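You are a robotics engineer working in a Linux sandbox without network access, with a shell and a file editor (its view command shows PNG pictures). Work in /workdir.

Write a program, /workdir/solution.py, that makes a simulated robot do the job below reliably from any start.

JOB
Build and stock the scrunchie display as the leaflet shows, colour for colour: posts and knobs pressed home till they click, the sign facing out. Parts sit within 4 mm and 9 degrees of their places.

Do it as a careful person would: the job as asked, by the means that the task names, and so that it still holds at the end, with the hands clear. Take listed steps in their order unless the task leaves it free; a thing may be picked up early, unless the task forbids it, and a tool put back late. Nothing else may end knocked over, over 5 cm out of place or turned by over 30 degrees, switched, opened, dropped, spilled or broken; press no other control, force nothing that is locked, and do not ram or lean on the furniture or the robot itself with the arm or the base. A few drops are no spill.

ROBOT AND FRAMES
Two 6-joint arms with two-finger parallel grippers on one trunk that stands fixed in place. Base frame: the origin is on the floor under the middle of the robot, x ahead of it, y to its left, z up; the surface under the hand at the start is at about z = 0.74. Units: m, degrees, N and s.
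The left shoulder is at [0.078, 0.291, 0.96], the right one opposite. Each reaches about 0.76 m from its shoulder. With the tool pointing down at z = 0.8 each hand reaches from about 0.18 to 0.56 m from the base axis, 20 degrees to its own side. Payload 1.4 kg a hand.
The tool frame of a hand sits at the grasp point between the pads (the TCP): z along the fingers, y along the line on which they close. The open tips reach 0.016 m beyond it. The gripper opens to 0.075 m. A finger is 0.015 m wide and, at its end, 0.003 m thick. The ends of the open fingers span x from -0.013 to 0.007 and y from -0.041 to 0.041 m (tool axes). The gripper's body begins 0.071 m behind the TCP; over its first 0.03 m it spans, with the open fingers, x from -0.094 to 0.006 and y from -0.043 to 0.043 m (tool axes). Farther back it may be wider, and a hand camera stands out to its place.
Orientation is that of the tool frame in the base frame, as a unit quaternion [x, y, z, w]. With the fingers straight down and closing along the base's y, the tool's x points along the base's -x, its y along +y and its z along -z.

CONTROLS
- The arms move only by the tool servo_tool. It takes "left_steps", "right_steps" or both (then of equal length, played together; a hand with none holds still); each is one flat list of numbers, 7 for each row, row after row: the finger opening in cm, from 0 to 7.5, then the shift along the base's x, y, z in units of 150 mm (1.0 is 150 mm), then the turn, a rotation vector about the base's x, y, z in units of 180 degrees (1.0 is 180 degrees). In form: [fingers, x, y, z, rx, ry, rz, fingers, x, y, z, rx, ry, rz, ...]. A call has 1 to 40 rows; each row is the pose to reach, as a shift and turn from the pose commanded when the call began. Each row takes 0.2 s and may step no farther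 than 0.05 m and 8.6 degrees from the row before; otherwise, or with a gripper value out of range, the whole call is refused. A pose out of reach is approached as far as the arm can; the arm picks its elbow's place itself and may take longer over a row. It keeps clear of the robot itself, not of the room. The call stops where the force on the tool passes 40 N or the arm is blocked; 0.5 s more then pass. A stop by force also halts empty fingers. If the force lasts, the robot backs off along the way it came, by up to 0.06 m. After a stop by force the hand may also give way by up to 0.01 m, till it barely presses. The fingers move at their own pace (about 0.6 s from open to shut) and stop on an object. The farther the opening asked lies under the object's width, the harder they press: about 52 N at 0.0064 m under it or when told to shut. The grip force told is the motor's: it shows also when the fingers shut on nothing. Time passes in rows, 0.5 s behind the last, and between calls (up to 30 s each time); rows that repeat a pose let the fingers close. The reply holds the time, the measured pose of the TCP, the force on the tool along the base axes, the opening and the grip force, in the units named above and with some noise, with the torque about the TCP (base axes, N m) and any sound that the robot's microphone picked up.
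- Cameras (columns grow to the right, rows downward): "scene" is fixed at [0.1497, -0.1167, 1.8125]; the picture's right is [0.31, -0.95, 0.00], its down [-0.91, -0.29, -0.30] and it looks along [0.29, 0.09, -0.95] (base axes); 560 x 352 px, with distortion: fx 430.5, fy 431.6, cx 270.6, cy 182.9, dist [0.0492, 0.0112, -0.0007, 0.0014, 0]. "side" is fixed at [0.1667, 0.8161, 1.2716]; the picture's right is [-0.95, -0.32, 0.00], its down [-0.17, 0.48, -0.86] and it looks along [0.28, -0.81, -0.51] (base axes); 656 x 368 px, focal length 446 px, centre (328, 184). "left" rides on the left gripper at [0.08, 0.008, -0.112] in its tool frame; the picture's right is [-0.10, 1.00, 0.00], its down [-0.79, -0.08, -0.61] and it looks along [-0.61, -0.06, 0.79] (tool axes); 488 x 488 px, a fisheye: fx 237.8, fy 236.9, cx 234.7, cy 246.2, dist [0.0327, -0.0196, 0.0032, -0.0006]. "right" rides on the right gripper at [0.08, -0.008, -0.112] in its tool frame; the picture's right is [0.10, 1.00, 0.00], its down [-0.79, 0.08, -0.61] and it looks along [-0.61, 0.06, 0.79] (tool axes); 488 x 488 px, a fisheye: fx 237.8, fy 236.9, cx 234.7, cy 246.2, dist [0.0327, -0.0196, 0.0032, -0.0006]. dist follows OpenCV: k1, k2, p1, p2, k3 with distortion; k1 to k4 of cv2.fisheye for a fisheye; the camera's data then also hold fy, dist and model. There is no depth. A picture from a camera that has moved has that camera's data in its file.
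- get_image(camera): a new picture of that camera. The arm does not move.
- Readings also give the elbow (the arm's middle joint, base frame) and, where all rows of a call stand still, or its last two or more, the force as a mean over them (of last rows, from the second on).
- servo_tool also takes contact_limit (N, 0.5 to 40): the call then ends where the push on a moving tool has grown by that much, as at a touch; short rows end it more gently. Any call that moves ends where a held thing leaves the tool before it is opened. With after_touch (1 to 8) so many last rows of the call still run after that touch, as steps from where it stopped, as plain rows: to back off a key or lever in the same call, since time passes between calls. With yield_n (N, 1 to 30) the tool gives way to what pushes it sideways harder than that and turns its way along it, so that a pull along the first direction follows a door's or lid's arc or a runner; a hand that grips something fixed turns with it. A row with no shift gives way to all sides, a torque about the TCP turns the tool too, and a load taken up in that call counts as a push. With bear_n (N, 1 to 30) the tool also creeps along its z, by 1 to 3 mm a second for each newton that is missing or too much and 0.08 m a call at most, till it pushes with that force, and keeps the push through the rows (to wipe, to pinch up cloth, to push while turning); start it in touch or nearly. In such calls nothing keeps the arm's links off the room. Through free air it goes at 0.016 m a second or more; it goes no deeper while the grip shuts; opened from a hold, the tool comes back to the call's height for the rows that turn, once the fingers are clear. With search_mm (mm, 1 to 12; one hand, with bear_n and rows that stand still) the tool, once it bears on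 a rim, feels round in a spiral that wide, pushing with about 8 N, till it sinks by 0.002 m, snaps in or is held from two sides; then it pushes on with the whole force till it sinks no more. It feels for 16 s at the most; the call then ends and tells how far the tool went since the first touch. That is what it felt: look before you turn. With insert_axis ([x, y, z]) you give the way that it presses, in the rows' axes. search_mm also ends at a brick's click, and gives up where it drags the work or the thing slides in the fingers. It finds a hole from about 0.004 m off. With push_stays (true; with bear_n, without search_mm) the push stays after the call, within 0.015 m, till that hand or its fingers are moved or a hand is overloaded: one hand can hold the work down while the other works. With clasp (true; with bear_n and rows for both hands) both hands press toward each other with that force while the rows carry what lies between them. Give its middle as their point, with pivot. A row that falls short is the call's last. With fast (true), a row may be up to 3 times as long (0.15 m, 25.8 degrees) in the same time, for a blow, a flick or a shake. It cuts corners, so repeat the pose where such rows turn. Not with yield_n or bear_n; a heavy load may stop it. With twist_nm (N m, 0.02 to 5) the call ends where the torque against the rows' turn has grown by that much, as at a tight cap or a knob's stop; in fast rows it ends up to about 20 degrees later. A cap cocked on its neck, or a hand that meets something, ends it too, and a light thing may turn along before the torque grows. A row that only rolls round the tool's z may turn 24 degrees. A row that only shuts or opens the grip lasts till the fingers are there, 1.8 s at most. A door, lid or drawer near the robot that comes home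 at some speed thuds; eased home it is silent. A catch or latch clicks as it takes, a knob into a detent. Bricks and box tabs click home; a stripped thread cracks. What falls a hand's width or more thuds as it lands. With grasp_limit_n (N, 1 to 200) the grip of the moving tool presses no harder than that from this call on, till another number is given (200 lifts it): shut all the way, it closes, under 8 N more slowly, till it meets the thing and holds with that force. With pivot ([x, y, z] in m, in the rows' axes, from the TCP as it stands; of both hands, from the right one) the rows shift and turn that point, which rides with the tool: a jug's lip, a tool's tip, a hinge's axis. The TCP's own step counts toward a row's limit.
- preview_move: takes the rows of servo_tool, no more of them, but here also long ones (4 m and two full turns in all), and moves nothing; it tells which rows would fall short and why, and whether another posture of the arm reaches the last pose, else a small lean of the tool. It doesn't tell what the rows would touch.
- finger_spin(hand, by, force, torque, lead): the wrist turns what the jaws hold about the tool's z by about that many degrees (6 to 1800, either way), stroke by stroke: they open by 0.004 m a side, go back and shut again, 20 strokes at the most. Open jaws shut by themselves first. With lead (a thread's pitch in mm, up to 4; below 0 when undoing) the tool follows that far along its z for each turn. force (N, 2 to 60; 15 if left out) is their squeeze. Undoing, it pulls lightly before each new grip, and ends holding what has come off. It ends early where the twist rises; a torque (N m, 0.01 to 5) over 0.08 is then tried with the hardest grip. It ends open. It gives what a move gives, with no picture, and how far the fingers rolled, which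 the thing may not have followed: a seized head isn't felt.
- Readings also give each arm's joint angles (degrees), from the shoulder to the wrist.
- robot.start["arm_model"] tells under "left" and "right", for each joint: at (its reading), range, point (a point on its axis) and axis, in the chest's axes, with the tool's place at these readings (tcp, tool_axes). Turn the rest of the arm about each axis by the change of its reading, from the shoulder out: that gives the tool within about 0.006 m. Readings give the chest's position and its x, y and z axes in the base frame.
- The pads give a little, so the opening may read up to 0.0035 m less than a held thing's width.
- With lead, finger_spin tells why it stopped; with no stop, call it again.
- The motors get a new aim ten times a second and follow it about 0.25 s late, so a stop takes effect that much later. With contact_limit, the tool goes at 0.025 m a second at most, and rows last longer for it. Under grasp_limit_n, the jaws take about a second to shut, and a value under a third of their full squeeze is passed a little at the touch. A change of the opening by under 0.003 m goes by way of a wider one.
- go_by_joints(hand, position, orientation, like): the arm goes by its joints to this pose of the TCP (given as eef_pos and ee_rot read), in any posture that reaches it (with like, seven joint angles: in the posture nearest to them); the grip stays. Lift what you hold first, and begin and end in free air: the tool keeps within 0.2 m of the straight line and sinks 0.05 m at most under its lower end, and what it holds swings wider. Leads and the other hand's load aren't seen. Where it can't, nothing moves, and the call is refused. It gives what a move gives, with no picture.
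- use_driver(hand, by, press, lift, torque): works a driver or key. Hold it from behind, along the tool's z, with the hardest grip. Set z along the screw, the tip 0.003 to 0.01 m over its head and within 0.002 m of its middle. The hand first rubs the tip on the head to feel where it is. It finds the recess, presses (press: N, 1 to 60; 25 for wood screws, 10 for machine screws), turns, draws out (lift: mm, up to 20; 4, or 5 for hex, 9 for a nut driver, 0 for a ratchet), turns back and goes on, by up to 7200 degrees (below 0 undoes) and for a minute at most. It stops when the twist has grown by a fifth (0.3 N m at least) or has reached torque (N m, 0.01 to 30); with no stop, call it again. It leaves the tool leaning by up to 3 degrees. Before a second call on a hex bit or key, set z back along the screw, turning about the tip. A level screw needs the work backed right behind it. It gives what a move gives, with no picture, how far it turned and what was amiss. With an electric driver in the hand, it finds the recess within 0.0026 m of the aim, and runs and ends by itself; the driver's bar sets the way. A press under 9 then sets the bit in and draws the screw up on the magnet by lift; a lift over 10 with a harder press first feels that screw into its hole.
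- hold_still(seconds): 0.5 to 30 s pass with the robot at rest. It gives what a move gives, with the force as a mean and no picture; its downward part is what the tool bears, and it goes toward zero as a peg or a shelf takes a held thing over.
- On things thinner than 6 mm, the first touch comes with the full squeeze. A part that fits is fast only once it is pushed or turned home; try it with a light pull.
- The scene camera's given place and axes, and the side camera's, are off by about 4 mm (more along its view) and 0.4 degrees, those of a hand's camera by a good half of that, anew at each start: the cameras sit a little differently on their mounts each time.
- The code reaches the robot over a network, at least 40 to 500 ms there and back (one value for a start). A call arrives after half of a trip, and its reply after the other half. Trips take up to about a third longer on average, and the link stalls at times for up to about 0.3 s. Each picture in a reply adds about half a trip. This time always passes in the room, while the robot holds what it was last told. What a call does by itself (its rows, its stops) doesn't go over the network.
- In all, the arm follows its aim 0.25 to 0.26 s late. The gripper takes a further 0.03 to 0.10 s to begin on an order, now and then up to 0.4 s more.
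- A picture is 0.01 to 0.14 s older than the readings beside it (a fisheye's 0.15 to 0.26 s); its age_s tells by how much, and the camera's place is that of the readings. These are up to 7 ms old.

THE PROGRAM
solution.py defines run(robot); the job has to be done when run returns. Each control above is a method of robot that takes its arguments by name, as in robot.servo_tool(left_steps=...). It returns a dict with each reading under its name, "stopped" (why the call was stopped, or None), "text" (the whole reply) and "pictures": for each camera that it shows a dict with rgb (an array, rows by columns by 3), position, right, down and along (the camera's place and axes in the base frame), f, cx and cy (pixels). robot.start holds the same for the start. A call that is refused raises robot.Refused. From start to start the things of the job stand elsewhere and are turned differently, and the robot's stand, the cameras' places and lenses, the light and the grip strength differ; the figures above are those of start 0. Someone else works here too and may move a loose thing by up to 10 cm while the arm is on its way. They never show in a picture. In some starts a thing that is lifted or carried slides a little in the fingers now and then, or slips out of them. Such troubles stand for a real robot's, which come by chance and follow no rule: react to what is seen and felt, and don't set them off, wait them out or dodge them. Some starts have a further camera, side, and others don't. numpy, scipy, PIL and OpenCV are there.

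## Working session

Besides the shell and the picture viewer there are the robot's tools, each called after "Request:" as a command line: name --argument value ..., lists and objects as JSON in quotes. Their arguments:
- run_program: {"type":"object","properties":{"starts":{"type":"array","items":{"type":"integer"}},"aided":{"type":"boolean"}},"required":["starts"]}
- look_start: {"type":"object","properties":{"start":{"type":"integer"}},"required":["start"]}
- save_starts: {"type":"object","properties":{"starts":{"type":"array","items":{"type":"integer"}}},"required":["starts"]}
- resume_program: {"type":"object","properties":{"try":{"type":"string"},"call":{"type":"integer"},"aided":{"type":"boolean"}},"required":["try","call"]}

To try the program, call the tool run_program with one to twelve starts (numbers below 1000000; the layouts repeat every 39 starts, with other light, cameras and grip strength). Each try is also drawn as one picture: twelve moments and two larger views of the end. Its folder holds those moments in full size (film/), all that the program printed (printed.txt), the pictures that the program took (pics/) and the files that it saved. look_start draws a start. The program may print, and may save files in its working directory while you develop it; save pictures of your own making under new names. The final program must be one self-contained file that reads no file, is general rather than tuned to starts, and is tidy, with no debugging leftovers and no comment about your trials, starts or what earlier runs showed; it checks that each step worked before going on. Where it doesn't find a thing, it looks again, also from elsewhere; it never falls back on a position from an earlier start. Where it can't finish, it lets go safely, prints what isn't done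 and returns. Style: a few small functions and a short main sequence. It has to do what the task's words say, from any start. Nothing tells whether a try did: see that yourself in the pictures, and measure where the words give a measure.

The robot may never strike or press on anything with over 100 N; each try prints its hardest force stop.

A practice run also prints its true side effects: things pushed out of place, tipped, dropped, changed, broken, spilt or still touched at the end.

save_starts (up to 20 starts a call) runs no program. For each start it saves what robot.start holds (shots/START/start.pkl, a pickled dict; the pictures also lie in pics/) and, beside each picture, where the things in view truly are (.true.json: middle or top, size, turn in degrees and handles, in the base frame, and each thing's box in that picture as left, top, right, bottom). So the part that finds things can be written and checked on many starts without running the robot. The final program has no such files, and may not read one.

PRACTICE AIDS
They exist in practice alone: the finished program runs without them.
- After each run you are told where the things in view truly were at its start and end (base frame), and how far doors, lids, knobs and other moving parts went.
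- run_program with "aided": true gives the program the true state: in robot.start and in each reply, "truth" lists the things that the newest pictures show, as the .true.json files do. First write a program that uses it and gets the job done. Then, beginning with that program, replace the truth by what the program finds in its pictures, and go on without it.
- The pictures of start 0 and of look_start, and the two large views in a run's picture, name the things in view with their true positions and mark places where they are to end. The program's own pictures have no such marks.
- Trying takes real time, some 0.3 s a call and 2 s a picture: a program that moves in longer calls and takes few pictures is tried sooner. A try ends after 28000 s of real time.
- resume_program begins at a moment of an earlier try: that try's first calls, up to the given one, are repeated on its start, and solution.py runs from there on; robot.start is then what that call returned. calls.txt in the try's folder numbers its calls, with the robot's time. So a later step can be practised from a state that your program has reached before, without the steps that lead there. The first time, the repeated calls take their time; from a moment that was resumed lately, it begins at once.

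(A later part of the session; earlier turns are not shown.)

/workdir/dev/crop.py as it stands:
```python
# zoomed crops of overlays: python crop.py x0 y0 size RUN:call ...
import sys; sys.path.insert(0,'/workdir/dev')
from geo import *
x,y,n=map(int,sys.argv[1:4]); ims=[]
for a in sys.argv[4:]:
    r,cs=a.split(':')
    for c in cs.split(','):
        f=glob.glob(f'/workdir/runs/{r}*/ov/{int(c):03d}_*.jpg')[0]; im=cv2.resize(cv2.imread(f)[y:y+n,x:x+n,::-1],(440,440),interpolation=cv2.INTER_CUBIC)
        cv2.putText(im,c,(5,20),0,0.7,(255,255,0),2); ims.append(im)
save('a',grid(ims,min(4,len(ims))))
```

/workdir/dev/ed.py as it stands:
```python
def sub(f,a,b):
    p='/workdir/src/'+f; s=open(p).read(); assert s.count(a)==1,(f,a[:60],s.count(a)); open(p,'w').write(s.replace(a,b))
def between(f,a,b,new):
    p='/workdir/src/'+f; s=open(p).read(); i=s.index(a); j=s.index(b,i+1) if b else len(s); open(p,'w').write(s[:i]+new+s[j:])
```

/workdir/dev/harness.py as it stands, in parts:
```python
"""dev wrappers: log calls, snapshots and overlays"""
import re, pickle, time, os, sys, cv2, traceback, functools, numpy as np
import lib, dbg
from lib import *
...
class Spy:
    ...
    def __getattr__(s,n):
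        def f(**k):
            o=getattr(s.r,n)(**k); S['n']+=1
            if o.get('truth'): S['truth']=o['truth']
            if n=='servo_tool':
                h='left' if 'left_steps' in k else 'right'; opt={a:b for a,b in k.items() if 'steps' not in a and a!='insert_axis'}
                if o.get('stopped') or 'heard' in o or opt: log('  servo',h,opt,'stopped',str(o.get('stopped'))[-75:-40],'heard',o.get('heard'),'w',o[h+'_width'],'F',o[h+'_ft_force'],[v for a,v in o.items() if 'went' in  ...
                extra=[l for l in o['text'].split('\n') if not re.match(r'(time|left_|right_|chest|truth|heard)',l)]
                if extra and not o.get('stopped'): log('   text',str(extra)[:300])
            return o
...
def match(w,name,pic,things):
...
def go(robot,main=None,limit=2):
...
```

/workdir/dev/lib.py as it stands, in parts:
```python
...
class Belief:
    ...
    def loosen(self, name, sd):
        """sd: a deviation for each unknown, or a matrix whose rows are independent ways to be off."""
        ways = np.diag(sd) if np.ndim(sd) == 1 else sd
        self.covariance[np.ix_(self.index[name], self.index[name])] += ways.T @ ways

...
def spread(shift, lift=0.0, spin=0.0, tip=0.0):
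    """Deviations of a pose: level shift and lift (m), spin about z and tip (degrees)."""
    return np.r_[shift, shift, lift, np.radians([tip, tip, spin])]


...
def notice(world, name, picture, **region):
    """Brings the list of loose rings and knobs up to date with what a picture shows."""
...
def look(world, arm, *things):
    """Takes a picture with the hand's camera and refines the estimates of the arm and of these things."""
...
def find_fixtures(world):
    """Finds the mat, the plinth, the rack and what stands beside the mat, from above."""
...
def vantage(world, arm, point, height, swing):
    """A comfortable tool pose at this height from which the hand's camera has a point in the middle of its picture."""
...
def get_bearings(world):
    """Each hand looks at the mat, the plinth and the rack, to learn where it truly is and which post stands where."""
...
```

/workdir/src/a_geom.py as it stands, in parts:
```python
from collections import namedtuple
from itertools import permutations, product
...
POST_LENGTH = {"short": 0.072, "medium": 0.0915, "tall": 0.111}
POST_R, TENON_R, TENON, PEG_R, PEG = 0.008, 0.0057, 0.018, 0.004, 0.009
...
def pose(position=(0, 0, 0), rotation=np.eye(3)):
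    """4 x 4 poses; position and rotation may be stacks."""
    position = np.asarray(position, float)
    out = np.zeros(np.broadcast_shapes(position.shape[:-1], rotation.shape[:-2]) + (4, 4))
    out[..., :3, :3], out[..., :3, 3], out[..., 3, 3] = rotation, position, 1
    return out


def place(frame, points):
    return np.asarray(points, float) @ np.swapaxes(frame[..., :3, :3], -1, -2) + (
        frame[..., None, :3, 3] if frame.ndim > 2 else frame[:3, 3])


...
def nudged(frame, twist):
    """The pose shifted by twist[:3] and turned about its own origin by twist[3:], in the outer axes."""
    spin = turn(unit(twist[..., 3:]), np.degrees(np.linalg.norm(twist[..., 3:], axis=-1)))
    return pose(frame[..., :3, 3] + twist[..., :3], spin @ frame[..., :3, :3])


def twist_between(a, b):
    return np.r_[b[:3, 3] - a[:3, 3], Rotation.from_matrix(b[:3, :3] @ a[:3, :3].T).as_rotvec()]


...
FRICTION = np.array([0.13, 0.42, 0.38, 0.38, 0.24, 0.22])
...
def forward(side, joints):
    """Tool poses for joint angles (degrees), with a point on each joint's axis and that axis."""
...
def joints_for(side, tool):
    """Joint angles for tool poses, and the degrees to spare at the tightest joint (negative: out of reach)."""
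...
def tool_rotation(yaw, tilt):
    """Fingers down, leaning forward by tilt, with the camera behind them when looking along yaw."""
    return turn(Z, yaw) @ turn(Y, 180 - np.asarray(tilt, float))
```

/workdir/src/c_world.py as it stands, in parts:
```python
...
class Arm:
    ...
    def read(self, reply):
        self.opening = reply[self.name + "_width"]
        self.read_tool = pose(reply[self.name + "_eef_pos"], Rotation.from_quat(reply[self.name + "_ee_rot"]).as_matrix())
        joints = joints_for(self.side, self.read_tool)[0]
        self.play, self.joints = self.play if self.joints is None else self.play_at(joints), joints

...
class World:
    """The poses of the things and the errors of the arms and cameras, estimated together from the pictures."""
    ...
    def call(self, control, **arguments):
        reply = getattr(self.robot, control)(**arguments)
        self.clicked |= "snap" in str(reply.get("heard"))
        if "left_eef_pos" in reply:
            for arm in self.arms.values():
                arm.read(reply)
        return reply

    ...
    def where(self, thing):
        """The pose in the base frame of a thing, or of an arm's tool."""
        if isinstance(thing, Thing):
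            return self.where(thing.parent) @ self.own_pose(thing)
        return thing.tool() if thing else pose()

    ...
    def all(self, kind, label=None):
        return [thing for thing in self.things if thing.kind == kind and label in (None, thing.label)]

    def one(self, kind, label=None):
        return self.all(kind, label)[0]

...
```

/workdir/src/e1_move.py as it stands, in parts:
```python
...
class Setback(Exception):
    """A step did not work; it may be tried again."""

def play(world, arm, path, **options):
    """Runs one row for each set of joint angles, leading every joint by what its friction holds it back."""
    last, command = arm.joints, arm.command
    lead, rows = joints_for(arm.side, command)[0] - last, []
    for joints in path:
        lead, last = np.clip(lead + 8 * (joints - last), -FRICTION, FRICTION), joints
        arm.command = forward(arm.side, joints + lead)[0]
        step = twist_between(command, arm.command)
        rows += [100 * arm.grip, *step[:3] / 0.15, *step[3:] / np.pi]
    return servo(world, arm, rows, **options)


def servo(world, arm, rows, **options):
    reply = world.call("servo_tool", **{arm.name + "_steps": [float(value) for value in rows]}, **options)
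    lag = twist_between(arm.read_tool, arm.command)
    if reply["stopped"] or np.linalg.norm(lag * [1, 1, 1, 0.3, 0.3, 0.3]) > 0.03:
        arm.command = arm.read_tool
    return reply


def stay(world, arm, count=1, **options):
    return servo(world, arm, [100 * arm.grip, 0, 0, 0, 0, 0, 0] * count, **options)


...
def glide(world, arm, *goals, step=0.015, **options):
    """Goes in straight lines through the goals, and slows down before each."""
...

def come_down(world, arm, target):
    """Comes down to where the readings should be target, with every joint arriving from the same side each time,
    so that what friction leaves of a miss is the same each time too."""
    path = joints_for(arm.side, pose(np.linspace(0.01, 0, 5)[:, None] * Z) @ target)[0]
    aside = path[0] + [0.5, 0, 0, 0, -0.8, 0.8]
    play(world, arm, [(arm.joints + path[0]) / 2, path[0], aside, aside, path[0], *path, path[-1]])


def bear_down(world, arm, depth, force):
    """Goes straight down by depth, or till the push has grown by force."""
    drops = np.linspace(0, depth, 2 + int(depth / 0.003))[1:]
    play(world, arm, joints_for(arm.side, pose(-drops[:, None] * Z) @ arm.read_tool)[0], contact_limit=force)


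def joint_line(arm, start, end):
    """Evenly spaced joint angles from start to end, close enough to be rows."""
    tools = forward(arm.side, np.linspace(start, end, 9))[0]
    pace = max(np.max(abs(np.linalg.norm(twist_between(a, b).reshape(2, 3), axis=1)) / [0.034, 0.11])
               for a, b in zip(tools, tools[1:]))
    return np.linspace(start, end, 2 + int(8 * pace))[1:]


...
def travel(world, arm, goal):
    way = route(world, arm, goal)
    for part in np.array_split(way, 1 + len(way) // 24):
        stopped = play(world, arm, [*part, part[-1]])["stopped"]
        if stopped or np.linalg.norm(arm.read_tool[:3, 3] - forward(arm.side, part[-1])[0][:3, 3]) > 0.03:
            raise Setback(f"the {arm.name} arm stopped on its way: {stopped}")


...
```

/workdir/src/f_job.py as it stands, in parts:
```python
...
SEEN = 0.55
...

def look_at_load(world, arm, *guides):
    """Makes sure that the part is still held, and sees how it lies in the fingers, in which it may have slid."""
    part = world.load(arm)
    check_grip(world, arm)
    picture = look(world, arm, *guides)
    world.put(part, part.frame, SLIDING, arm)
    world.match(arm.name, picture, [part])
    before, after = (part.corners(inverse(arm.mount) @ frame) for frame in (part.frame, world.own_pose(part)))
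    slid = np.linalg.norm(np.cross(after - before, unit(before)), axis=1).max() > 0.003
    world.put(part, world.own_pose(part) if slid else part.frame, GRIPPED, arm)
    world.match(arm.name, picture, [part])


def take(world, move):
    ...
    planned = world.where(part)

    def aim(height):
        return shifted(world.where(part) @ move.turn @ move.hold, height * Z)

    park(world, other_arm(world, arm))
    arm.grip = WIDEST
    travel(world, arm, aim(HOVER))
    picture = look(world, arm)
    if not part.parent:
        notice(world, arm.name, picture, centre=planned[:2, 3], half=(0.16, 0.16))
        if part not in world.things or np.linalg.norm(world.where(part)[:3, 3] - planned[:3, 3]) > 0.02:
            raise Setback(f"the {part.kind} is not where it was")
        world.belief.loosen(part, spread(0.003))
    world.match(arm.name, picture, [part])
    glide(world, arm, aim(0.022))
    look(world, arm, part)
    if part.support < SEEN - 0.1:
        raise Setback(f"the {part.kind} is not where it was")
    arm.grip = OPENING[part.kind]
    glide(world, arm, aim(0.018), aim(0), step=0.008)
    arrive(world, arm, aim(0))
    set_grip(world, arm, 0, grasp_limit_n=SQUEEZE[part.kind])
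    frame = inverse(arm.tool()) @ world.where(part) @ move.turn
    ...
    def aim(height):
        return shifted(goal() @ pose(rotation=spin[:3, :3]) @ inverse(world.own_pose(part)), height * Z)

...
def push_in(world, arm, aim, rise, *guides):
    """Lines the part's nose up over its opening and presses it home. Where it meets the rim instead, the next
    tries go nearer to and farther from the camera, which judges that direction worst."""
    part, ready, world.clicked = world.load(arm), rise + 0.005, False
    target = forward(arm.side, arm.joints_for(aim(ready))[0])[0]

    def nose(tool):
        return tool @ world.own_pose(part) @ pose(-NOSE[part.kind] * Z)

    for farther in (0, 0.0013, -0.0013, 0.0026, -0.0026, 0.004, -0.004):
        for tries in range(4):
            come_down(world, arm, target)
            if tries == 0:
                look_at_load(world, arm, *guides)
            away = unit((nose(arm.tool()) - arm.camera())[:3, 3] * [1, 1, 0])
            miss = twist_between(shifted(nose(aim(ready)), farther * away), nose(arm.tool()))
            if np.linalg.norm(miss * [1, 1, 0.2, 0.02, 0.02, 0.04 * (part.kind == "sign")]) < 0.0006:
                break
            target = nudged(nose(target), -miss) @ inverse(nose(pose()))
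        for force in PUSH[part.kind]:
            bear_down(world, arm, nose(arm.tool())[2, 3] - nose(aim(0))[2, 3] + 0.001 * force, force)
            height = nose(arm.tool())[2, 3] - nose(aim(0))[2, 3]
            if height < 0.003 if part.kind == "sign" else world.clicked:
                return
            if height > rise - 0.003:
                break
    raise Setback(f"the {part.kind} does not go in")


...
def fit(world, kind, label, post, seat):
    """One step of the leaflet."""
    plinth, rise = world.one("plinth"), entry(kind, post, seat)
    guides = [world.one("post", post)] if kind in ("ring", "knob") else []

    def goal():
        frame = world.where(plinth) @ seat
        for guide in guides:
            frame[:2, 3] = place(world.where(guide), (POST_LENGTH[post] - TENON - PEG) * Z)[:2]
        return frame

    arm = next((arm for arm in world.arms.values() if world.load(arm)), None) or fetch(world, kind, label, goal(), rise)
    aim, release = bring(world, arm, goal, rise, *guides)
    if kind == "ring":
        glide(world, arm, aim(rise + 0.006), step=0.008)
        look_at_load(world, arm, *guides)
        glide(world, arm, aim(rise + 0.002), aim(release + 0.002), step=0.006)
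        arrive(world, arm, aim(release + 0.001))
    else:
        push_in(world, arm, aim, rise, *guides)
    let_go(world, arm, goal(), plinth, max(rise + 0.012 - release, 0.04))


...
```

```bash
cd /workdir/runs; echo S7; grep "come_down\|bear_down\|heard snap\|text\|PRINT" 015_start7/trace.txt | cut -c1-130 | sed 's/stopped.*heard/heard/' | head -50; echo S28;  grep -v "mat .* pli" 015_start28/trace.txt | awk '$1>=318' | cut -c1-170 | sed 's/stopped.*heard/heard/' | head -70
```

```text
S7
  1    text ["left joints allow a turn about the tool's z of: [110.0, -130.0]"]
  2    text ["right joints allow a turn about the tool's z of: [130.0, -110.0]"]
  5    text ["left joints allow a turn about the tool's z of: [120.0, -120.0]"]
  8    text ["left joints allow a turn about the tool's z of: [160.0, -80.0]"]
 11    text ["left joints allow a turn about the tool's z of: [80.0, -160.0]"]
 14    text ["left joints allow a turn about the tool's z of: [150.0, -90.0]"]
 17    text ["left joints allow a turn about the tool's z of: [130.0, -110.0]"]
 18    text ["left joints allow a turn about the tool's z of: [110.0, -130.0]"]
 19    text ["right joints allow a turn about the tool's z of: [120.0, -120.0]"]
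 22    text ["right joints allow a turn about the tool's z of: [80.0, -160.0]"]
 25    text ["right joints allow a turn about the tool's z of: [150.0, -80.0]"]
 28    text ["right joints allow a turn about the tool's z of: [90.0, -150.0]"]
 31    text ["right joints allow a turn about the tool's z of: [110.0, -130.0]"]
 32    text ["right joints allow a turn about the tool's z of: [140.0, -110.0]"]
 33    text ["left joints allow a turn about the tool's z of: [130.0, -110.0]"]
 34    text ["left joints allow a turn about the tool's z of: [140.0, -100.0]"]
 37    text ["left joints allow a turn about the tool's z of: [140.0, -100.0]"]
 40    text ["left joints allow a turn about the tool's z of: [140.0, -100.0]"]
 41    text ["left joints allow a turn about the tool's z of: [140.0, -100.0]"]
 42    text ["left joints allow a turn about the tool's z of: [140.0, -100.0]"]
 45    text ["left joints allow a turn about the tool's z of: [120.0, -110.0]"]
 48    text ["left joints allow a turn about the tool's z of: [120.0, -110.0]"]
 48 come_down [-1.5  2.3  2.2] rot [0.1 0.  0.1] far 0.0
 51    text ["left joints allow a turn about the tool's z of: [120.0, -110.0]"]
 51 come_down [ 0.  -0.7  6.2] rot [ 0.   0.  -0.3] far 0.0
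 52    text ["left joints allow a turn about the tool's z of: [120.0, -110.0]"]
 52 come_down [ 1.5 -0.1  5. ] rot [-0.1 -0.1  0.2] far 0.0
 53    text ["left joints allow a turn about the tool's z of: [120.0, -110.0]"]
 53 come_down [-1.3  0.4  4.8] rot [0.3 0.1 0. ] far 0.0
 54   servo left {'contact_limit': 17} heard snap w 0.014 F [1.6, -0.1, -1.9] []
 54 bear_down [  0.6  -0.4 -17.7] rot [-0.2 -0.6  0.1] far 0.0
 55    text ["left joints allow a turn about the tool's z of: [120.0, -110.0]"]
 56    text ["left joints allow a turn about the tool's z of: [120.0, -110.0]"]
 59    text ["left joints allow a turn about the tool's z of: [130.0, -100.0]"]
 62    text ["left joints allow a turn about the tool's z of: [130.0, -100.0]"]
 65    text ["left joints allow a turn about the tool's z of: [130.0, -100.0]"]
 66    text ["left joints allow a turn about the tool's z of: [130.0, -100.0]"]
 67    text ["left joints allow a turn about the tool's z of: [130.0, -100.0]"]
 68    text ["left joints allow a turn about the tool's z of: [130.0, -100.0]"]
 69    text ["left joints allow a turn about the tool's z of: [130.0, -100.0]"]
 72    text ["left joints allow a turn about the tool's z of: [120.0, -120.0]"]
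 75    text ["left joints allow a turn about the tool's z of: [120.0, -120.0]"]
 75 come_down [-1.1  1.8  1.3] rot [ 0.1  0.2 -0.3] far 0.0
 78    text ["left joints allow a turn about the tool's z of: [120.0, -120.0]"]
 78 come_down [0.  0.7 3.3] rot [ 0.1 -0.4  0.2] far 0.0
 79    text ["left joints allow a turn about the tool's z of: [120.0, -120.0]"]
 79 come_down [ 0.7 -0.8  6.5] rot [ 0.3  0.  -0.1] far 0.0
 80    text ["left joints allow a turn about the tool's z of: [120.0, -120.0]"]
 80 come_down [-1.4 -1.4  5.6] rot [-0.4  0.3 -0.4] far 0.0
 81   servo left {'contact_limit': 17} heard snap w 0.014 F [-6.0, 4.0, 13.2] []
S28
318     left  pos 0.00/0.0 [0. 0. 0.][0. 0. 0.] err [-7.3 -5.1  0.2] tilt 0/1
318     left  rin 0.82/0.8 [-0.   0.2 -0.2][-1.3 -2.3 -0. ] err [-9.2 -3.   0.6] tilt 0/2
318     left  rin 0.82/0.8 [-0.1  0.3 -0.1][-0.1 -0.1 -0. ] err [-9.3 -3.   0.6] tilt 0/0
319    text ["left joints allow a turn about the tool's z of: [120.0, -110.0]"]
321     left  pos 0.00/0.0 [0. 0. 0.][0. 0. 0.] err [-7.2 -5.1  0.2] tilt 0/1
321     left  rin 0.86/0.8 [-0.   0.  -0.1][-1.2 -2.2 -0. ] err [-9.2 -3.4  0.8] tilt 0/2
321     left  rin 0.83/0.8 [-0.1  0.1  0.1][-0.  -0.1  0. ] err [-9.3 -3.3  0.9] tilt 0/0
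322    text ["left joints allow a turn about the tool's z of: [120.0, -120.0]"]
323    text ["left joints allow a turn about the tool's z of: [120.0, -110.0]"]
324    text ["left joints allow a turn about the tool's z of: [120.0, -110.0]"]
325    text ["left joints allow a turn about the tool's z of: [120.0, -110.0]"]
327     left  rin 0.80/0.5 [-0.2  0.1  0.1][0.1 0.  0. ] err [-7.7 -4.4 -0. ] tilt 0/0
327 plan_move knob None at [ 0.324 -0.048  0.764] cost 3.5 left tilt 15 direct
328    text ["left joints allow a turn about the tool's z of: [160.0, -80.0]"]
330 sightings []
330 PRINT Setback: the knob is not where it was
331    text ["left joints allow a turn about the tool's z of: [160.0, -80.0]"]
332    text ["left joints allow a turn about the tool's z of: [140.0, -110.0]"]
333    text ["left joints allow a turn about the tool's z of: [110.0, -140.0]"]
335 sightings ['knob 0.79 0.464,-0.320', 'knob 0.76 0.326,-0.048', 'knob 0.47 0.364,-0.376']
335 plan_move knob None at [ 0.462 -0.32   0.764] cost 4.2 right tilt 30 direct
336    text ["right joints allow a turn about the tool's z of: [110.0, -130.0]"]
338 sightings ['knob 0.37 0.464,-0.322']
338     right  kno 0.80/1.0 [-0.2  0.7 -0.3][0. 0. 0.] err [-7.2 -5.3 -0.3] tilt 0/0
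339    text ["right joints allow a turn about the tool's z of: [110.0, -130.0]"]
341     right  kno 0.85/1.0 [ 0.3  0.1 -0.2][0. 0. 0.] err [-6.8 -5.2 -0.5] tilt 0/0
342    text ["right joints allow a turn about the tool's z of: [110.0, -130.0]"]
343   servo right {'grasp_limit_n': 200} heard None w 0.0252 F [-1.2, -0.6, 2.0] []
343    text ["right joints allow a turn about the tool's z of: [110.0, -130.0]"]
344    text ["right joints allow a turn about the tool's z of: [110.0, -130.0]"]
346     right  kno 0.87/0.2 [-0.2  0.1  0. ][ 0. -0. -0.] err [-6.2 -5.  -0.8] tilt 1/0
346     right  kno 0.87/0.2 [-0.   0.1 -0.1][ 0.  0. -0.] err [-6.  -5.  -0.8] tilt 1/0
347    text ["right joints allow a turn about the tool's z of: [120.0, -110.0]"]
349     right  pos 0.00/0.0 [0. 0. 0.][0. 0. 0.] err [-7.4 -4.4 -0.9] tilt 0/0
349     right  kno 0.87/0.2 [-0.2 -0.2  0.1][ 0.  0. -0.] err [-8.  -5.4 -0.5] tilt 1/0
349     right  kno 0.87/0.2 [-0.1  0.  -0. ][ 0.  0. -0.] err [-7.9 -5.2 -0.7] tilt 1/0
350    text ["right joints allow a turn about the tool's z of: [120.0, -110.0]"]
350 come_down [-0.1 -1.2  0.8] rot [-0.4 -0.2  0.1] far 0.0
352     right  pos 0.00/0.0 [0. 0. 0.][0. 0. 0.] err [-7.4 -4.4 -0.9] tilt 0/0
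352     right  kno 0.86/0.2 [ 0.2  0.2 -0.2][-0. -0.  0.] err [-7.8 -5.6  0. ] tilt 1/0
352     right  kno 0.86/0.2 [ 0. -0. -0.][-0. -0.  0.] err [-8.  -5.8  0.2] tilt 1/0
353    text ["right joints allow a turn about the tool's z of: [120.0, -110.0]"]
353 come_down [0.6 0.6 8.3] rot [ 0.5 -0.4 -0. ] far 0.0
354    text ["right joints allow a turn about the tool's z of: [120.0, -110.0]"]
354 come_down [ 0.3 -0.6  2.6] rot [-0.1  0.2 -0.2] far 0.0
355    text ["right joints allow a turn about the tool's z of: [120.0, -110.0]"]
355 come_down [-0.6  0.6  7.5] rot [ 0.   0.1 -0. ] far 0.0
356   servo right {'contact_limit': 17} heard snap w 0.0252 F [-0.1, -0.1, 9.1] []
356    text ["right joints allow a turn about the tool's z of: [120.0, -110.0]"]
356 bear_down [-0.7 -0.5 -9.8] rot [ 0.5 -0.4 -0. ] far 0.0
357    text ["right joints allow a turn about the tool's z of: [120.0, -110.0]"]
358    text ["right joints allow a turn about the tool's z of: [120.0, -110.0]"]
360     right  kno 0.83/1.0 [-0.1  0.1 -0.2][0. 0. 0.] err [-7.5 -4.3 -0.2] tilt 0/0
360 plan_move knob None at [ 0.36  -0.374  0.752] cost 3.4 right tilt 30 direct
361    text ["right joints allow a turn about the tool's z of: [90.0, -150.0]"]
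362    text ["right joints allow a turn about the tool's z of: [70.0, -180.0]"]
364 sightings ['knob 0.33 0.350,-0.366']
364     right  kno 0.85/1.0 [ 5.6 -8.8  0.1][0. 0. 0.] err [-7.4 -3.8  0.1] tilt 0/0
365    text ["right joints allow a turn about the tool's z of: [70.0, -180.0]"]
367     right  kno 0.85/1.0 [ 0.4 -0.2 -0.2][0. 0. 0.] err [-6.9 -3.9 -0.1] tilt 0/0
368    text ["right joints allow a turn about the tool's z of: [70.0, -180.0]"]
369    text ["right joints allow a turn about the tool's z of: [70.0, -180.0]"]
370   servo right {'grasp_limit_n': 200} heard None w 0.0253 F [1.1, -0.3, 0.6] []
370    text ["right joints allow a turn about the tool's z of: [70.0, -180.0]"]
371    text ["right joints allow a turn about the tool's z of: [70.0, -180.0]"]
373     right  kno 0.87/0.3 [0.  0.1 0. ][ 0. -0. -0.] err [-7.1 -4.4 -0.4] tilt 1/0
373     right  kno 0.87/0.3 [ 0.1  0.  -0. ][ 0. -0. -0.] err [-7.  -4.4 -0.4] tilt 1/0
374    text ["right joints allow a turn about the tool's z of: [110.0, -130.0]"]
376     right  pos 0.00/0.0 [-0.  0.  0.][0. 0. 0.] err [-7.7 -4.4  0.2] tilt 0/1
376     right  kno 0.81/0.3 [-0.3 -0.1  0.2][ 0.  0. -0.] err [-9.3 -4.4 -0. ] tilt 0/0
```

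View /workdir/runs/015_start7/film.png

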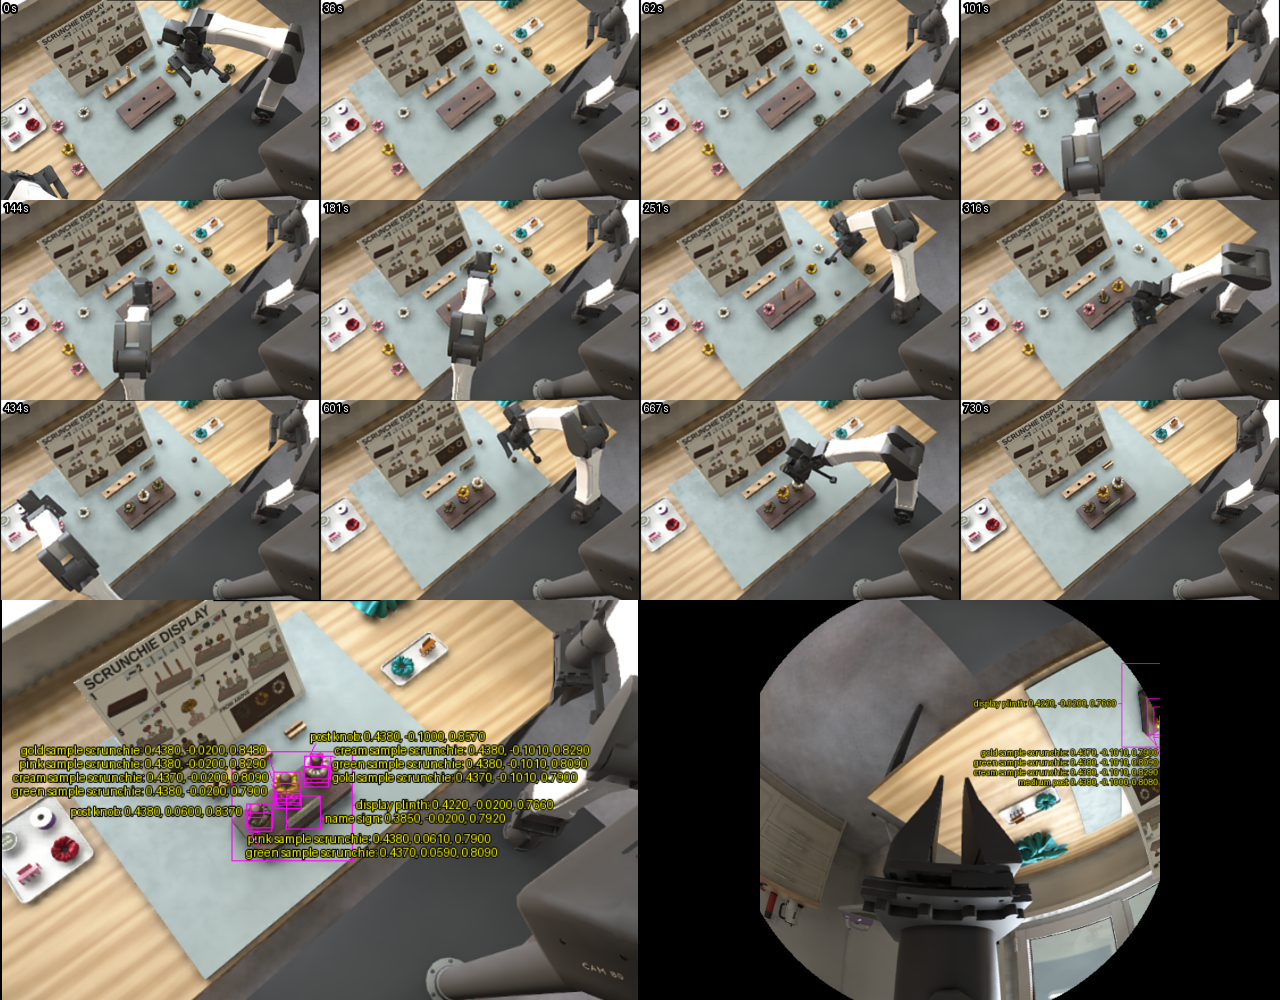

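```bash
cd /workdir/dev; sed -i "s/(time|left_|right_|chest|truth|heard)/(time|left_|right_|chest|truth|heard|left joints|right joints)/" harness.py; cat > tr.sh <<'E'
#!/bin/bash
# tr.sh RUN from to [pattern]
grep -v "joints allow" /workdir/runs/$1*/trace.txt | grep -v "mat .* pli" | awk -v a=$2 -v b=$3 '$1>=a && $1<=b' | grep -E "${4:-.}" | sed 's/stopped.*heard/heard/; s/  */ /g' | cut -c1-150
E
chmod +x tr.sh; ./tr.sh 015_start28 377 400; echo; ./tr.sh 015_start7 0 999 "come_down|bear_down|snap" | awk '{printf "%s %s %s %s %s %s | ", $1,substr($2,1,4),$3,$4,$5,$6} /bear_down/{print ""}'; python crop.py 200 150 560 015_start28:330,338,364,376,379,394
```

```text
377 come_down [ 0.2 -0.9 2.6] rot [-0.2 -0.2 -0.3] far 0.0
379 right pos 0.00/0.0 [0. 0. 0.][0. 0. 0.] err [-7.8 -4.4 0.2] tilt 0/1
379 right kno 0.86/0.3 [-0.2 -0. 0.3][ 0. 0. -0.] err [-8.5 -4.1 -0.1] tilt 1/0
379 right kno 0.86/0.3 [-0. 0.1 0.1][ 0. -0. -0.] err [-8.3 -4. -0.3] tilt 1/0
380 come_down [-0.9 -1.1 4.8] rot [-0.1 -0. 0.1] far 0.0
381 come_down [1.1 1.2 5.2] rot [ 0.2 -0. -0. ] far 0.0
382 come_down [-1.1 -1.2 5.3] rot [-0.3 0. 0.2] far 0.0
383 servo right {'contact_limit': 17} heard None w 0.0253 F [-2.2, -0.2, 11.1] []
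383 bear_down [-0.2 0.8 -2.6] rot [ 0.9 -1.1 0.4] far 0.0
384 servo right {} heard snap w 0.0253 F [0.4, 2.2, 11.7] []
384 come_down [-1.6 0.8 -9.1] rot [-0.9 1.3 0.3] far 1.3
386 right pos 0.00/0.0 [0. 0. 0.][0. 0. 0.] err [-7.8 -4.4 0.2] tilt 0/1
386 right kno 0.33/0.1 [-1.8 -1.2 -5.9][-0. 0. 0.] err [-10.2 -5.5 -6.4] tilt 0/1
386 right kno 0.36/0.1 [-0. -0.1 -0.1][-0. 0. 0.] err [-10.2 -5.6 -6.5] tilt 0/1
387 servo right {} heard pop w 0.0253 F [0.6, 0.0, 2.7] []
387 come_down [ 1.6 -0.9 -5.8] rot [-0.1 -0.1 -0.2] far 1.3
388 come_down [ 1.4 -2.1 0.5] rot [-0.3 0.4 -0.2] far 1.3
389 come_down [2.1 1.3 5.7] rot [ 0.1 -0. -0.2] far 1.3
390 servo right {'contact_limit': 17} heard None w 0.0253 F [-0.1, 0.1, 1.0] []
390 bear_down [ 4.9 3.2 -7. ] rot [ 0.6 -1.1 -0.1] far 1.3
394 right kno 0.44/1.0 [ 0.7 -0.9 1.4][-0. -0. -0.] 
394 PRINT Setback: the knob has not stayed in its place

48 come [-1.5 2.3 2.2] rot | 51 come [ 0. -0.7 6.2] | 52 come [ 1.5 -0.1 5. | 53 come [-1.3 0.4 4.8] rot | 54 serv left {'contact_limit': 17} heard | 54 bear [ 0.6 -0.4 -17.7] | 
75 come [-1.1 1.8 1.3] rot | 78 come [0. 0.7 3.3] rot | 79 come [ 0.7 -0.8 6.5] | 80 come [-1.4 -1.4 5.6] rot | 81 serv left {'contact_limit': 17} heard | 81 bear [ -0.6 -1.2 -18.8] | 
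101 come [-0.7 0.7 2.6] rot | 104 come [-0.5 -0. 3.9] rot | 105 serv left {'contact_limit': 17} heard | 105 bear [ -0.2 0.3 -18.7] | 
341 come [-0.8 2.7 0.7] rot | 344 come [ 1.2 -1.2 6.8] | 345 come [-0.9 0.1 4.1] rot | 346 come [ 0.3 -0. 5.8] | 347 serv left {'contact_limit': 17} heard | 347 bear [ -1.2 0.1 -11.4] | 
370 come [-0.2 -0.5 3.3] rot | 373 come [-0.2 -0.1 4.9] rot | 374 serv right {'contact_limit': 17} heard | 374 bear [ -0.7 -0. -10.5] | 
393 come [-0. -1.3 3.8] rot | 396 come [-0.1 -0.2 4.7] rot | 397 serv right {'contact_limit': 17} heard | 397 bear [ -0.3 0.2 -10.8] | 
419 come [-1.5 0.9 11.8] rot | 422 come [-1.3 1.8 5.4] rot | 423 come [ 3.2 -2.3 4.2] | 424 come [ 0.3 -1.1 -2.1] | 425 bear [ 0.2 -2.1 -8. | 
```

View /workdir/tmp/a.png

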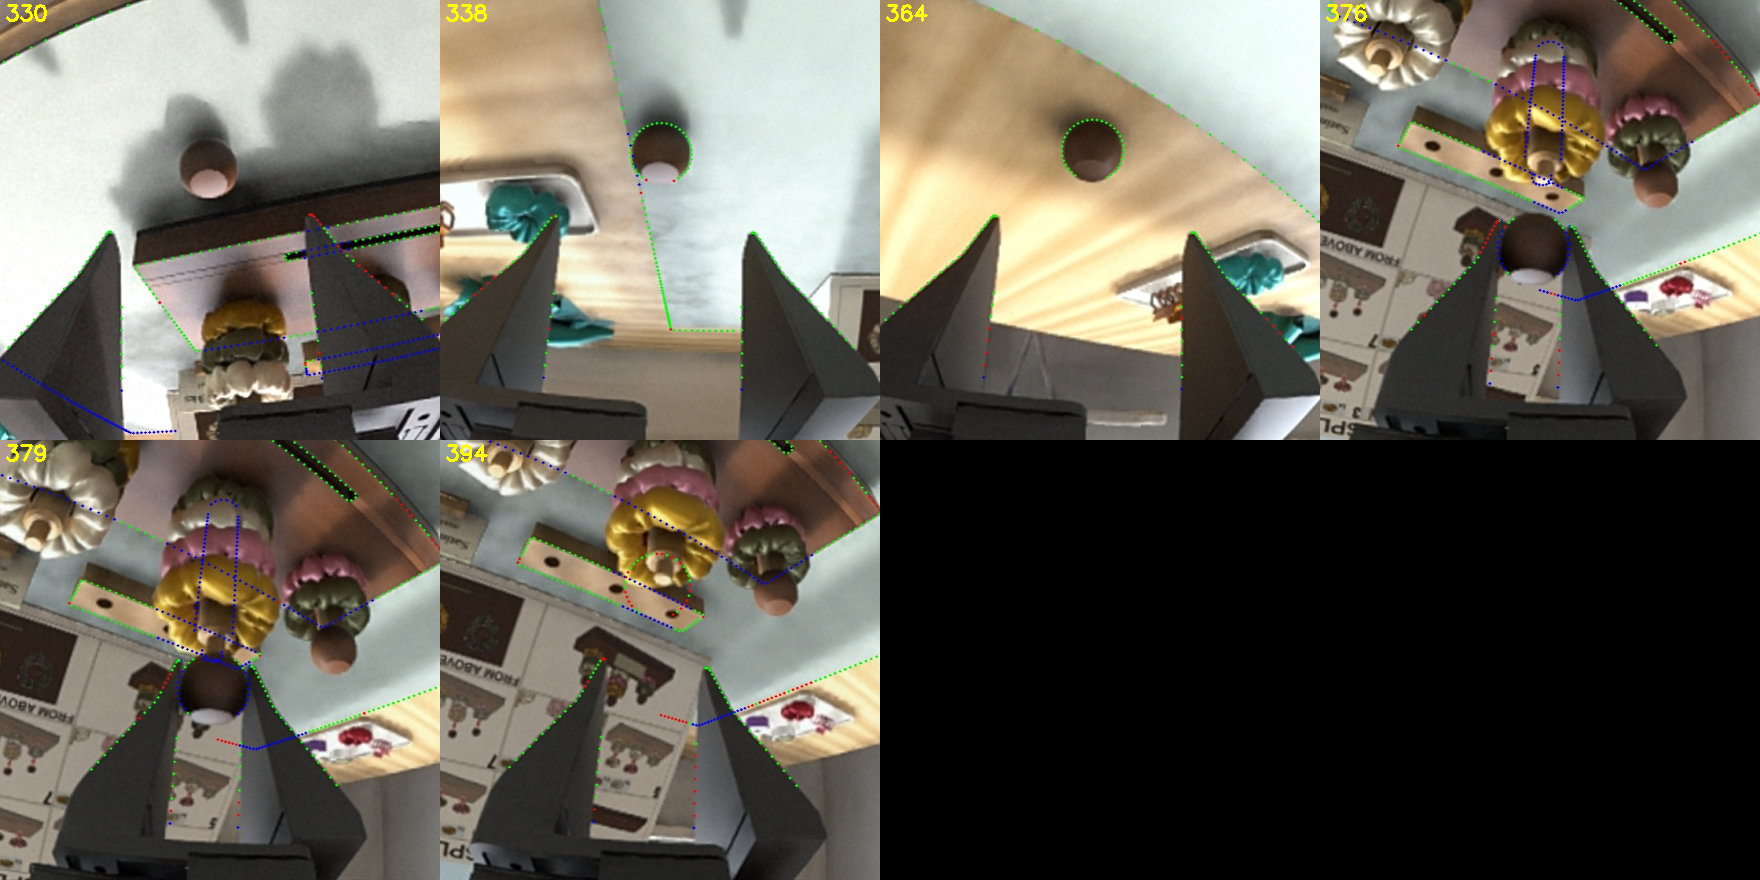

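```bash
cd /workdir/dev; python - <<'E'
from ed import *
between('e1_move.py','def play(','def stay(','''def play(world, arm, path, **options):
    """Runs one row for each set of joint angles, leading every joint by what its friction holds it back."""
    last, start = arm.joints, arm.command
    lead, rows = joints_for(arm.side, start)[0] - last, []
    for joints in path:
        lead, last = np.clip(lead + 8 * (joints - last), -FRICTION, FRICTION), joints
        before, arm.command = arm.command, forward(arm.side, joints + lead)[0]
        way = twist_between(before, arm.command)
        count = 1 + int(np.max(np.linalg.norm(way.reshape(2, 3), axis=1) / [0.048, 0.145]))
        for k in range(1, count + 1):
            step = twist_between(start, nudged(before, way * k / count))
            rows += [100 * arm.grip, *step[:3] / 0.15, *step[3:] / np.pi]
    return servo(world, arm, rows, **options)


def servo(world, arm, rows, **options):
    reply = world.call("servo_tool", **{arm.name + "_steps": [float(value) for value in rows]}, **options)
    if reply["stopped"] or "commanded pose is now the measured" in reply["text"]:
        arm.command = arm.read_tool
    return reply


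''')
between('e1_move.py','def come_down(','def joint_line(','''def come_down(world, arm, target):
    """Comes down to where the readings should be target, with every joint arriving from the same side each time,
    so that what friction leaves of a miss is the same each time too."""
    path = joints_for(arm.side, pose(np.linspace(0.01, 0, 5)[:, None] * Z) @ target)[0]
    aside = path[0] + np.where(path[0] - path[-1] < -0.001, -0.5, 0.5)
    play(world, arm, [(arm.joints + path[0]) / 2, path[0], aside, aside, *path, path[-1]])


def bear_down(world, arm, depth, force):
    """Goes straight down by depth, pushes there till the push has grown by force, and eases off again."""
    drops = np.arange(1, min(38, (depth + 0.002 * force) / 0.003)) * 0.003
    if not play(world, arm, joints_for(arm.side, pose(-drops[:, None] * Z) @ arm.read_tool)[0], contact_limit=force)["stopped"]:
        play(world, arm, [arm.joints])


''')
sub('c_world.py','''        self.clicked |= "snap" in str(reply.get("heard"))
''','''        for sound in re.findall("snap|pop", str(reply.get("heard"))):
            self.clicked = sound == "snap"
''')
sub('a_geom.py','from collections','import re\nfrom collections')
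s=open('/workdir/src/f_job.py').read()
s=s.replace(', *guides','')
open('/workdir/src/f_job.py','w').write(s)
sub('f_job.py','''    guides = [world.one("post", post)] if kind in ("ring", "knob") else []

    def goal():
        frame = world.where(plinth) @ seat
        for guide in guides:
            frame[:2, 3] = place(world.where(guide), (POST_LENGTH[post] - TENON - PEG) * Z)[:2]
        return frame
''','''
    def goal():
        return world.where(plinth) @ seat
''')
sub('f_job.py','for tries in range(4):','for tries in range(3):')
sub('f_job.py','< 0.0006:','< 0.0008:')
sub('f_job.py','nudged(nose(target), -miss)','nudged(nose(target), -0.7 * miss)')
sub('f_job.py',' + 0.001 * force, force)',', force)')
between('f_job.py','''    picture = look(world, arm)
    if not part.parent:''','''    glide(world, arm, aim(0.022))''','''    world.belief.loosen(part, spread(0.001 if part.parent else 0.003))
    picture = look(world, arm, part)
    if part.support < SEEN and not part.parent:
        notice(world, arm.name, picture, centre=planned[:2, 3], half=(0.16, 0.16))
        raise Setback(f"the {part.kind} is not where it was")
''')
s=open('harness.py').read()
s=s.replace("                if extra and not","                if extra and len(extra[0])>3 and not")
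open('harness.py','w').write(s)
E
python build.py; cat > ../solution.py <<'E'
import sys; sys.path.insert(0,'/workdir/dev')
import harness, lib
from harness import *
def main(robot):
    w=World(robot); lib.find_fixtures(w); lib.get_bearings(w)
    t=max([t for t in robot.start['truth'] if 'knob' in t['name']],key=lambda t:t['tilt']); print(t)
    k=min(w.all('knob'),key=lambda k:np.linalg.norm(w.where(k)[:3,3]-t['centre'])); c=w.where(k)[:3,3]; print(c)
    arm=w.arms['left' if c[1]>0 else 'right']
    for h,sw in ((0.83,0),(0.83,60),(0.83,-60),(0.81,110),(0.81,-110),(0.80,0)):
        travel(w,arm,vantage(w,arm,c,h,sw)); w.belief.loosen(k,spread(0.002,0.001)); look(w,arm,k)
    travel(w,arm,pose([0.28,0.2*arm.side,0.83],tool_rotation(-60*arm.side,0)))
    for d in ([-0.15,0,0],[0,0,0],[0.05,0,0],[0.1,0,0]):
        o=robot.servo_tool(**{arm.name+'_steps':sum([[7.5,*(np.array(d)*i/5/0.15),0,0,0] for i in range(1,6)],[])}); print(o[arm.name+'_eef_pos'],o['stopped'],[l for l in o['text'].split('\n') if not re.match('time|left_|right_|chest|truth',l)])
def run(robot): harness.go(robot,main)
E
```

```text
(no output)
```

Request:
run_program --starts '[24,35,36]' --aided true

```text
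start 24: the program ran to its end; ended at 120 s after 58 calls; force stops 0; side effects: none; picture: runs/016_start24/film.png
truly, at the start (base frame, m): display plinth middle [0.446, -0.011, 0.766], turned 159.0 degrees; pink sample scrunchie middle [0.357, 0.345, 0.76], turned 122.0 degrees; green sample scrunchie middle [0.524, -0.198, 0.762], turned 90.0 degrees; green sample scrunchie middle [0.456, 0.152, 0.762], turned -94.0 degrees; cream sample scrunchie middle [0.417, -0.414, 0.75], turned -154.0 degrees; pink sample scrunchie middle [0.638, 0.349, 0.759], turned -116.0 degrees; gold sample scrunchie middle [0.354, -0.17, 0.762], turned -107.0 degrees; gold sample scrunchie middle [0.676, 0.249, 0.762], turned -60.0 degrees; green sample scrunchie middle [0.557, -0.361, 0.762], turned -19.0 degrees; cream sample scrunchie middle [0.536, 0.25, 0.762], turned 137.0 degrees; name sign middle [0.617, -0.145, 0.778], turned -90.0 degrees; short post middle [0.617, 0.02, 0.79], turned -90.0 degrees; post knob middle [0.633, -0.396, 0.753], turned 12.0 degrees; tall post middle [0.617, -0.04, 0.81], turned -90.0 degrees; post knob middle [0.392, -0.326, 0.764], turned 90.0 degrees; medium post middle [0.617, 0.08, 0.8], turned -90.0 degrees
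truly, at the end (base frame, m): display plinth middle [0.446, -0.011, 0.766], turned 159.0 degrees; pink sample scrunchie middle [0.357, 0.345, 0.76], turned 122.0 degrees; green sample scrunchie middle [0.524, -0.198, 0.762], turned 90.0 degrees; green sample scrunchie middle [0.456, 0.152, 0.762], turned -94.0 degrees; cream sample scrunchie middle [0.417, -0.414, 0.75], turned -154.0 degrees; pink sample scrunchie middle [0.638, 0.349, 0.759], turned -116.0 degrees; gold sample scrunchie middle [0.354, -0.17, 0.762], turned -107.0 degrees; gold sample scrunchie middle [0.676, 0.249, 0.762], turned -60.0 degrees; green sample scrunchie middle [0.557, -0.361, 0.762], turned -19.0 degrees; cream sample scrunchie middle [0.536, 0.25, 0.762], turned 137.0 degrees; name sign middle [0.617, -0.145, 0.778], turned -90.0 degrees; short post middle [0.617, 0.02, 0.79], turned -90.0 degrees; post knob middle [0.633, -0.396, 0.753], turned 12.0 degrees; tall post middle [0.617, -0.04, 0.81], turned -90.0 degrees; post knob middle [0.392, -0.326, 0.764], turned 90.0 degrees; medium post middle [0.617, 0.08, 0.8], turned -90.0 degrees
{'name': 'post knob', 'centre': [0.633, -0.396, 0.753], 'size': [0.027, 0.027, 0.024], 'yaw': 12.0, 'tilt': 98, 'foot_top_z': [0.736, 0.77]}
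[ 0.624 -0.396  0.752]
[0.2118, -0.1953, 0.829] None ["right hand out of reach, approached as far as the arm can: row 3 (row 3: the arm would meet the robot's body; short by 0.023 m and 0.0 degrees)", "right joints allow a turn about the tool's z of: [110.0, 0.0]"]
[0.2118, -0.1953, 0.8289] None ["right joints allow a turn about the tool's z of: [110.0, 0.0]"]
[0.2625, -0.1947, 0.8302] None ["right joints allow a turn about the tool's z of: [160.0, -90.0]"]
[0.3638, -0.1959, 0.8303] None ["right joints allow a turn about the tool's z of: [160.0, -80.0]"]
calls 58 real 124

start 35: the program ran to its end; ended at 133 s after 57 calls; force stops 0; side effects: none; picture: runs/016_start35/film.png
truly, at the start (base frame, m): display plinth middle [0.425, 0.049, 0.766], turned 96.0 degrees; pink sample scrunchie middle [0.23, 0.092, 0.762], turned -144.0 degrees; green sample scrunchie middle [0.522, -0.188, 0.762], turned -73.0 degrees; green sample scrunchie middle [0.262, -0.003, 0.762], turned 100.0 degrees; cream sample scrunchie middle [0.258, -0.354, 0.755], turned -178.0 degrees; pink sample scrunchie middle [0.545, 0.355, 0.762], turned 27.0 degrees; gold sample scrunchie middle [0.26, -0.238, 0.762], turned -103.0 degrees; gold sample scrunchie middle [0.329, 0.381, 0.762], turned 53.0 degrees; green sample scrunchie middle [0.333, -0.343, 0.757], turned 163.0 degrees; cream sample scrunchie middle [0.425, 0.245, 0.762], turned -7.0 degrees; name sign middle [0.517, -0.095, 0.778], turned -90.0 degrees; short post middle [0.517, 0.07, 0.79], turned -90.0 degrees; post knob middle [0.512, -0.253, 0.764], turned -94.0 degrees; tall post middle [0.517, 0.01, 0.81], turned -90.0 degrees; post knob middle [0.505, -0.353, 0.753], turned -141.0 degrees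; medium post middle [0.517, 0.13, 0.8], turned -90.0 degrees
truly, at the end (base frame, m): display plinth middle [0.425, 0.049, 0.766], turned 96.0 degrees; pink sample scrunchie middle [0.23, 0.092, 0.762], turned -144.0 degrees; green sample scrunchie middle [0.522, -0.188, 0.762], turned -73.0 degrees; green sample scrunchie middle [0.262, -0.003, 0.762], turned 100.0 degrees; cream sample scrunchie middle [0.258, -0.354, 0.755], turned -178.0 degrees; pink sample scrunchie middle [0.545, 0.355, 0.762], turned 27.0 degrees; gold sample scrunchie middle [0.339, -0.25, 0.762], turned -106.0 degrees; gold sample scrunchie middle [0.329, 0.381, 0.762], turned 53.0 degrees; green sample scrunchie middle [0.333, -0.343, 0.757], turned 163.0 degrees; cream sample scrunchie middle [0.425, 0.245, 0.762], turned -7.0 degrees; name sign middle [0.517, -0.095, 0.778], turned -90.0 degrees; short post middle [0.517, 0.07, 0.79], turned -90.0 degrees; post knob middle [0.512, -0.253, 0.764], turned -94.0 degrees; tall post middle [0.517, 0.01, 0.81], turned -90.0 degrees; post knob middle [0.505, -0.353, 0.753], turned -141.0 degrees; medium post middle [0.517, 0.13, 0.8], turned -90.0 degrees
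{'name': 'post knob', 'centre': [0.505, -0.353, 0.753], 'size': [0.027, 0.027, 0.024], 'yaw': -141.0, 'tilt': 98, 'foot_top_z': [0.736, 0.77]}
[ 0.504 -0.35   0.752]
[0.2129, -0.1922, 0.8329] None ["right hand out of reach, approached as far as the arm can: row 3 (row 3: the arm would meet the robot's body; short by 0.025 m and 0.0 degrees)", "right joints allow a turn about the tool's z of: [110.0, 0.0]"]
[0.2128, -0.1922, 0.833] None ["right joints allow a turn about the tool's z of: [110.0, 0.0]"]
[0.2627, -0.191, 0.8331] None ["right joints allow a turn about the tool's z of: [150.0, -90.0]"]
[0.363, -0.1924, 0.8337] None ["right joints allow a turn about the tool's z of: [160.0, -80.0]"]
calls 57 real 136

start 36: the program ran to its end; ended at 142 s after 57 calls; force stops 0; side effects: none; picture: runs/016_start36/film.png
truly, at the start (base frame, m): display plinth middle [0.398, -0.063, 0.766], turned -92.0 degrees; pink sample scrunchie middle [0.332, 0.268, 0.762], turned -21.0 degrees; green sample scrunchie middle [0.503, -0.323, 0.762], turned -121.0 degrees; green sample scrunchie middle [0.422, 0.14, 0.762], turned 4.0 degrees; cream sample scrunchie middle [0.326, -0.36, 0.762], turned -35.0 degrees; pink sample scrunchie middle [0.419, 0.299, 0.758], turned 106.0 degrees; gold sample scrunchie middle [0.283, -0.185, 0.762], turned 67.0 degrees; gold sample scrunchie middle [0.292, 0.141, 0.762], turned 67.0 degrees; green sample scrunchie middle [0.289, -0.448, 0.756], turned 169.0 degrees; cream sample scrunchie middle [0.275, 0.046, 0.762], turned -81.0 degrees; name sign middle [0.567, -0.195, 0.778], turned -90.0 degrees; short post middle [0.567, -0.03, 0.79], turned -90.0 degrees; post knob middle [0.491, -0.1, 0.764], turned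 155.0 degrees; tall post middle [0.567, -0.09, 0.81], turned -90.0 degrees; post knob middle [0.531, -0.448, 0.753], turned 142.0 degrees; medium post middle [0.567, 0.03, 0.8], turned -90.0 degrees
truly, at the end (base frame, m): display plinth middle [0.398, -0.063, 0.766], turned -92.0 degrees; pink sample scrunchie middle [0.332, 0.268, 0.762], turned -21.0 degrees; green sample scrunchie middle [0.503, -0.323, 0.762], turned -121.0 degrees; green sample scrunchie middle [0.422, 0.14, 0.762], turned 4.0 degrees; cream sample scrunchie middle [0.326, -0.36, 0.762], turned -35.0 degrees; pink sample scrunchie middle [0.419, 0.299, 0.758], turned 106.0 degrees; gold sample scrunchie middle [0.283, -0.185, 0.762], turned 67.0 degrees; gold sample scrunchie middle [0.292, 0.141, 0.762], turned 67.0 degrees; green sample scrunchie middle [0.289, -0.448, 0.756], turned 169.0 degrees; cream sample scrunchie middle [0.275, 0.046, 0.762], turned -81.0 degrees; name sign middle [0.567, -0.195, 0.778], turned -90.0 degrees; short post middle [0.567, -0.03, 0.79], turned -90.0 degrees; post knob middle [0.491, -0.1, 0.764], turned 155.0 degrees; tall post middle [0.567, -0.09, 0.81], turned -90.0 degrees; post knob middle [0.531, -0.448, 0.753], turned 142.0 degrees; medium post middle [0.567, 0.03, 0.8], turned -90.0 degrees
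{'name': 'post knob', 'centre': [0.531, -0.448, 0.753], 'size': [0.027, 0.027, 0.024], 'yaw': 142.0, 'tilt': 98, 'foot_top_z': [0.733, 0.773]}
[ 0.54  -0.448  0.752]
[0.2138, -0.192, 0.829] None ["right hand out of reach, approached as far as the arm can: row 2 (row 2: the arm would meet the robot's body; short by 0.01 m and 0.0 degrees)", "right joints allow a turn about the tool's z of: [120.0, 0.0]"]
[0.2137, -0.1922, 0.829] None ["right joints allow a turn about the tool's z of: [120.0, 0.0]"]
[0.266, -0.1917, 0.8306] None ["right joints allow a turn about the tool's z of: [160.0, -90.0]"]
[0.3645, -0.1908, 0.8326] None ["right joints allow a turn about the tool's z of: [160.0, -80.0]"]
calls 57 real 143
```

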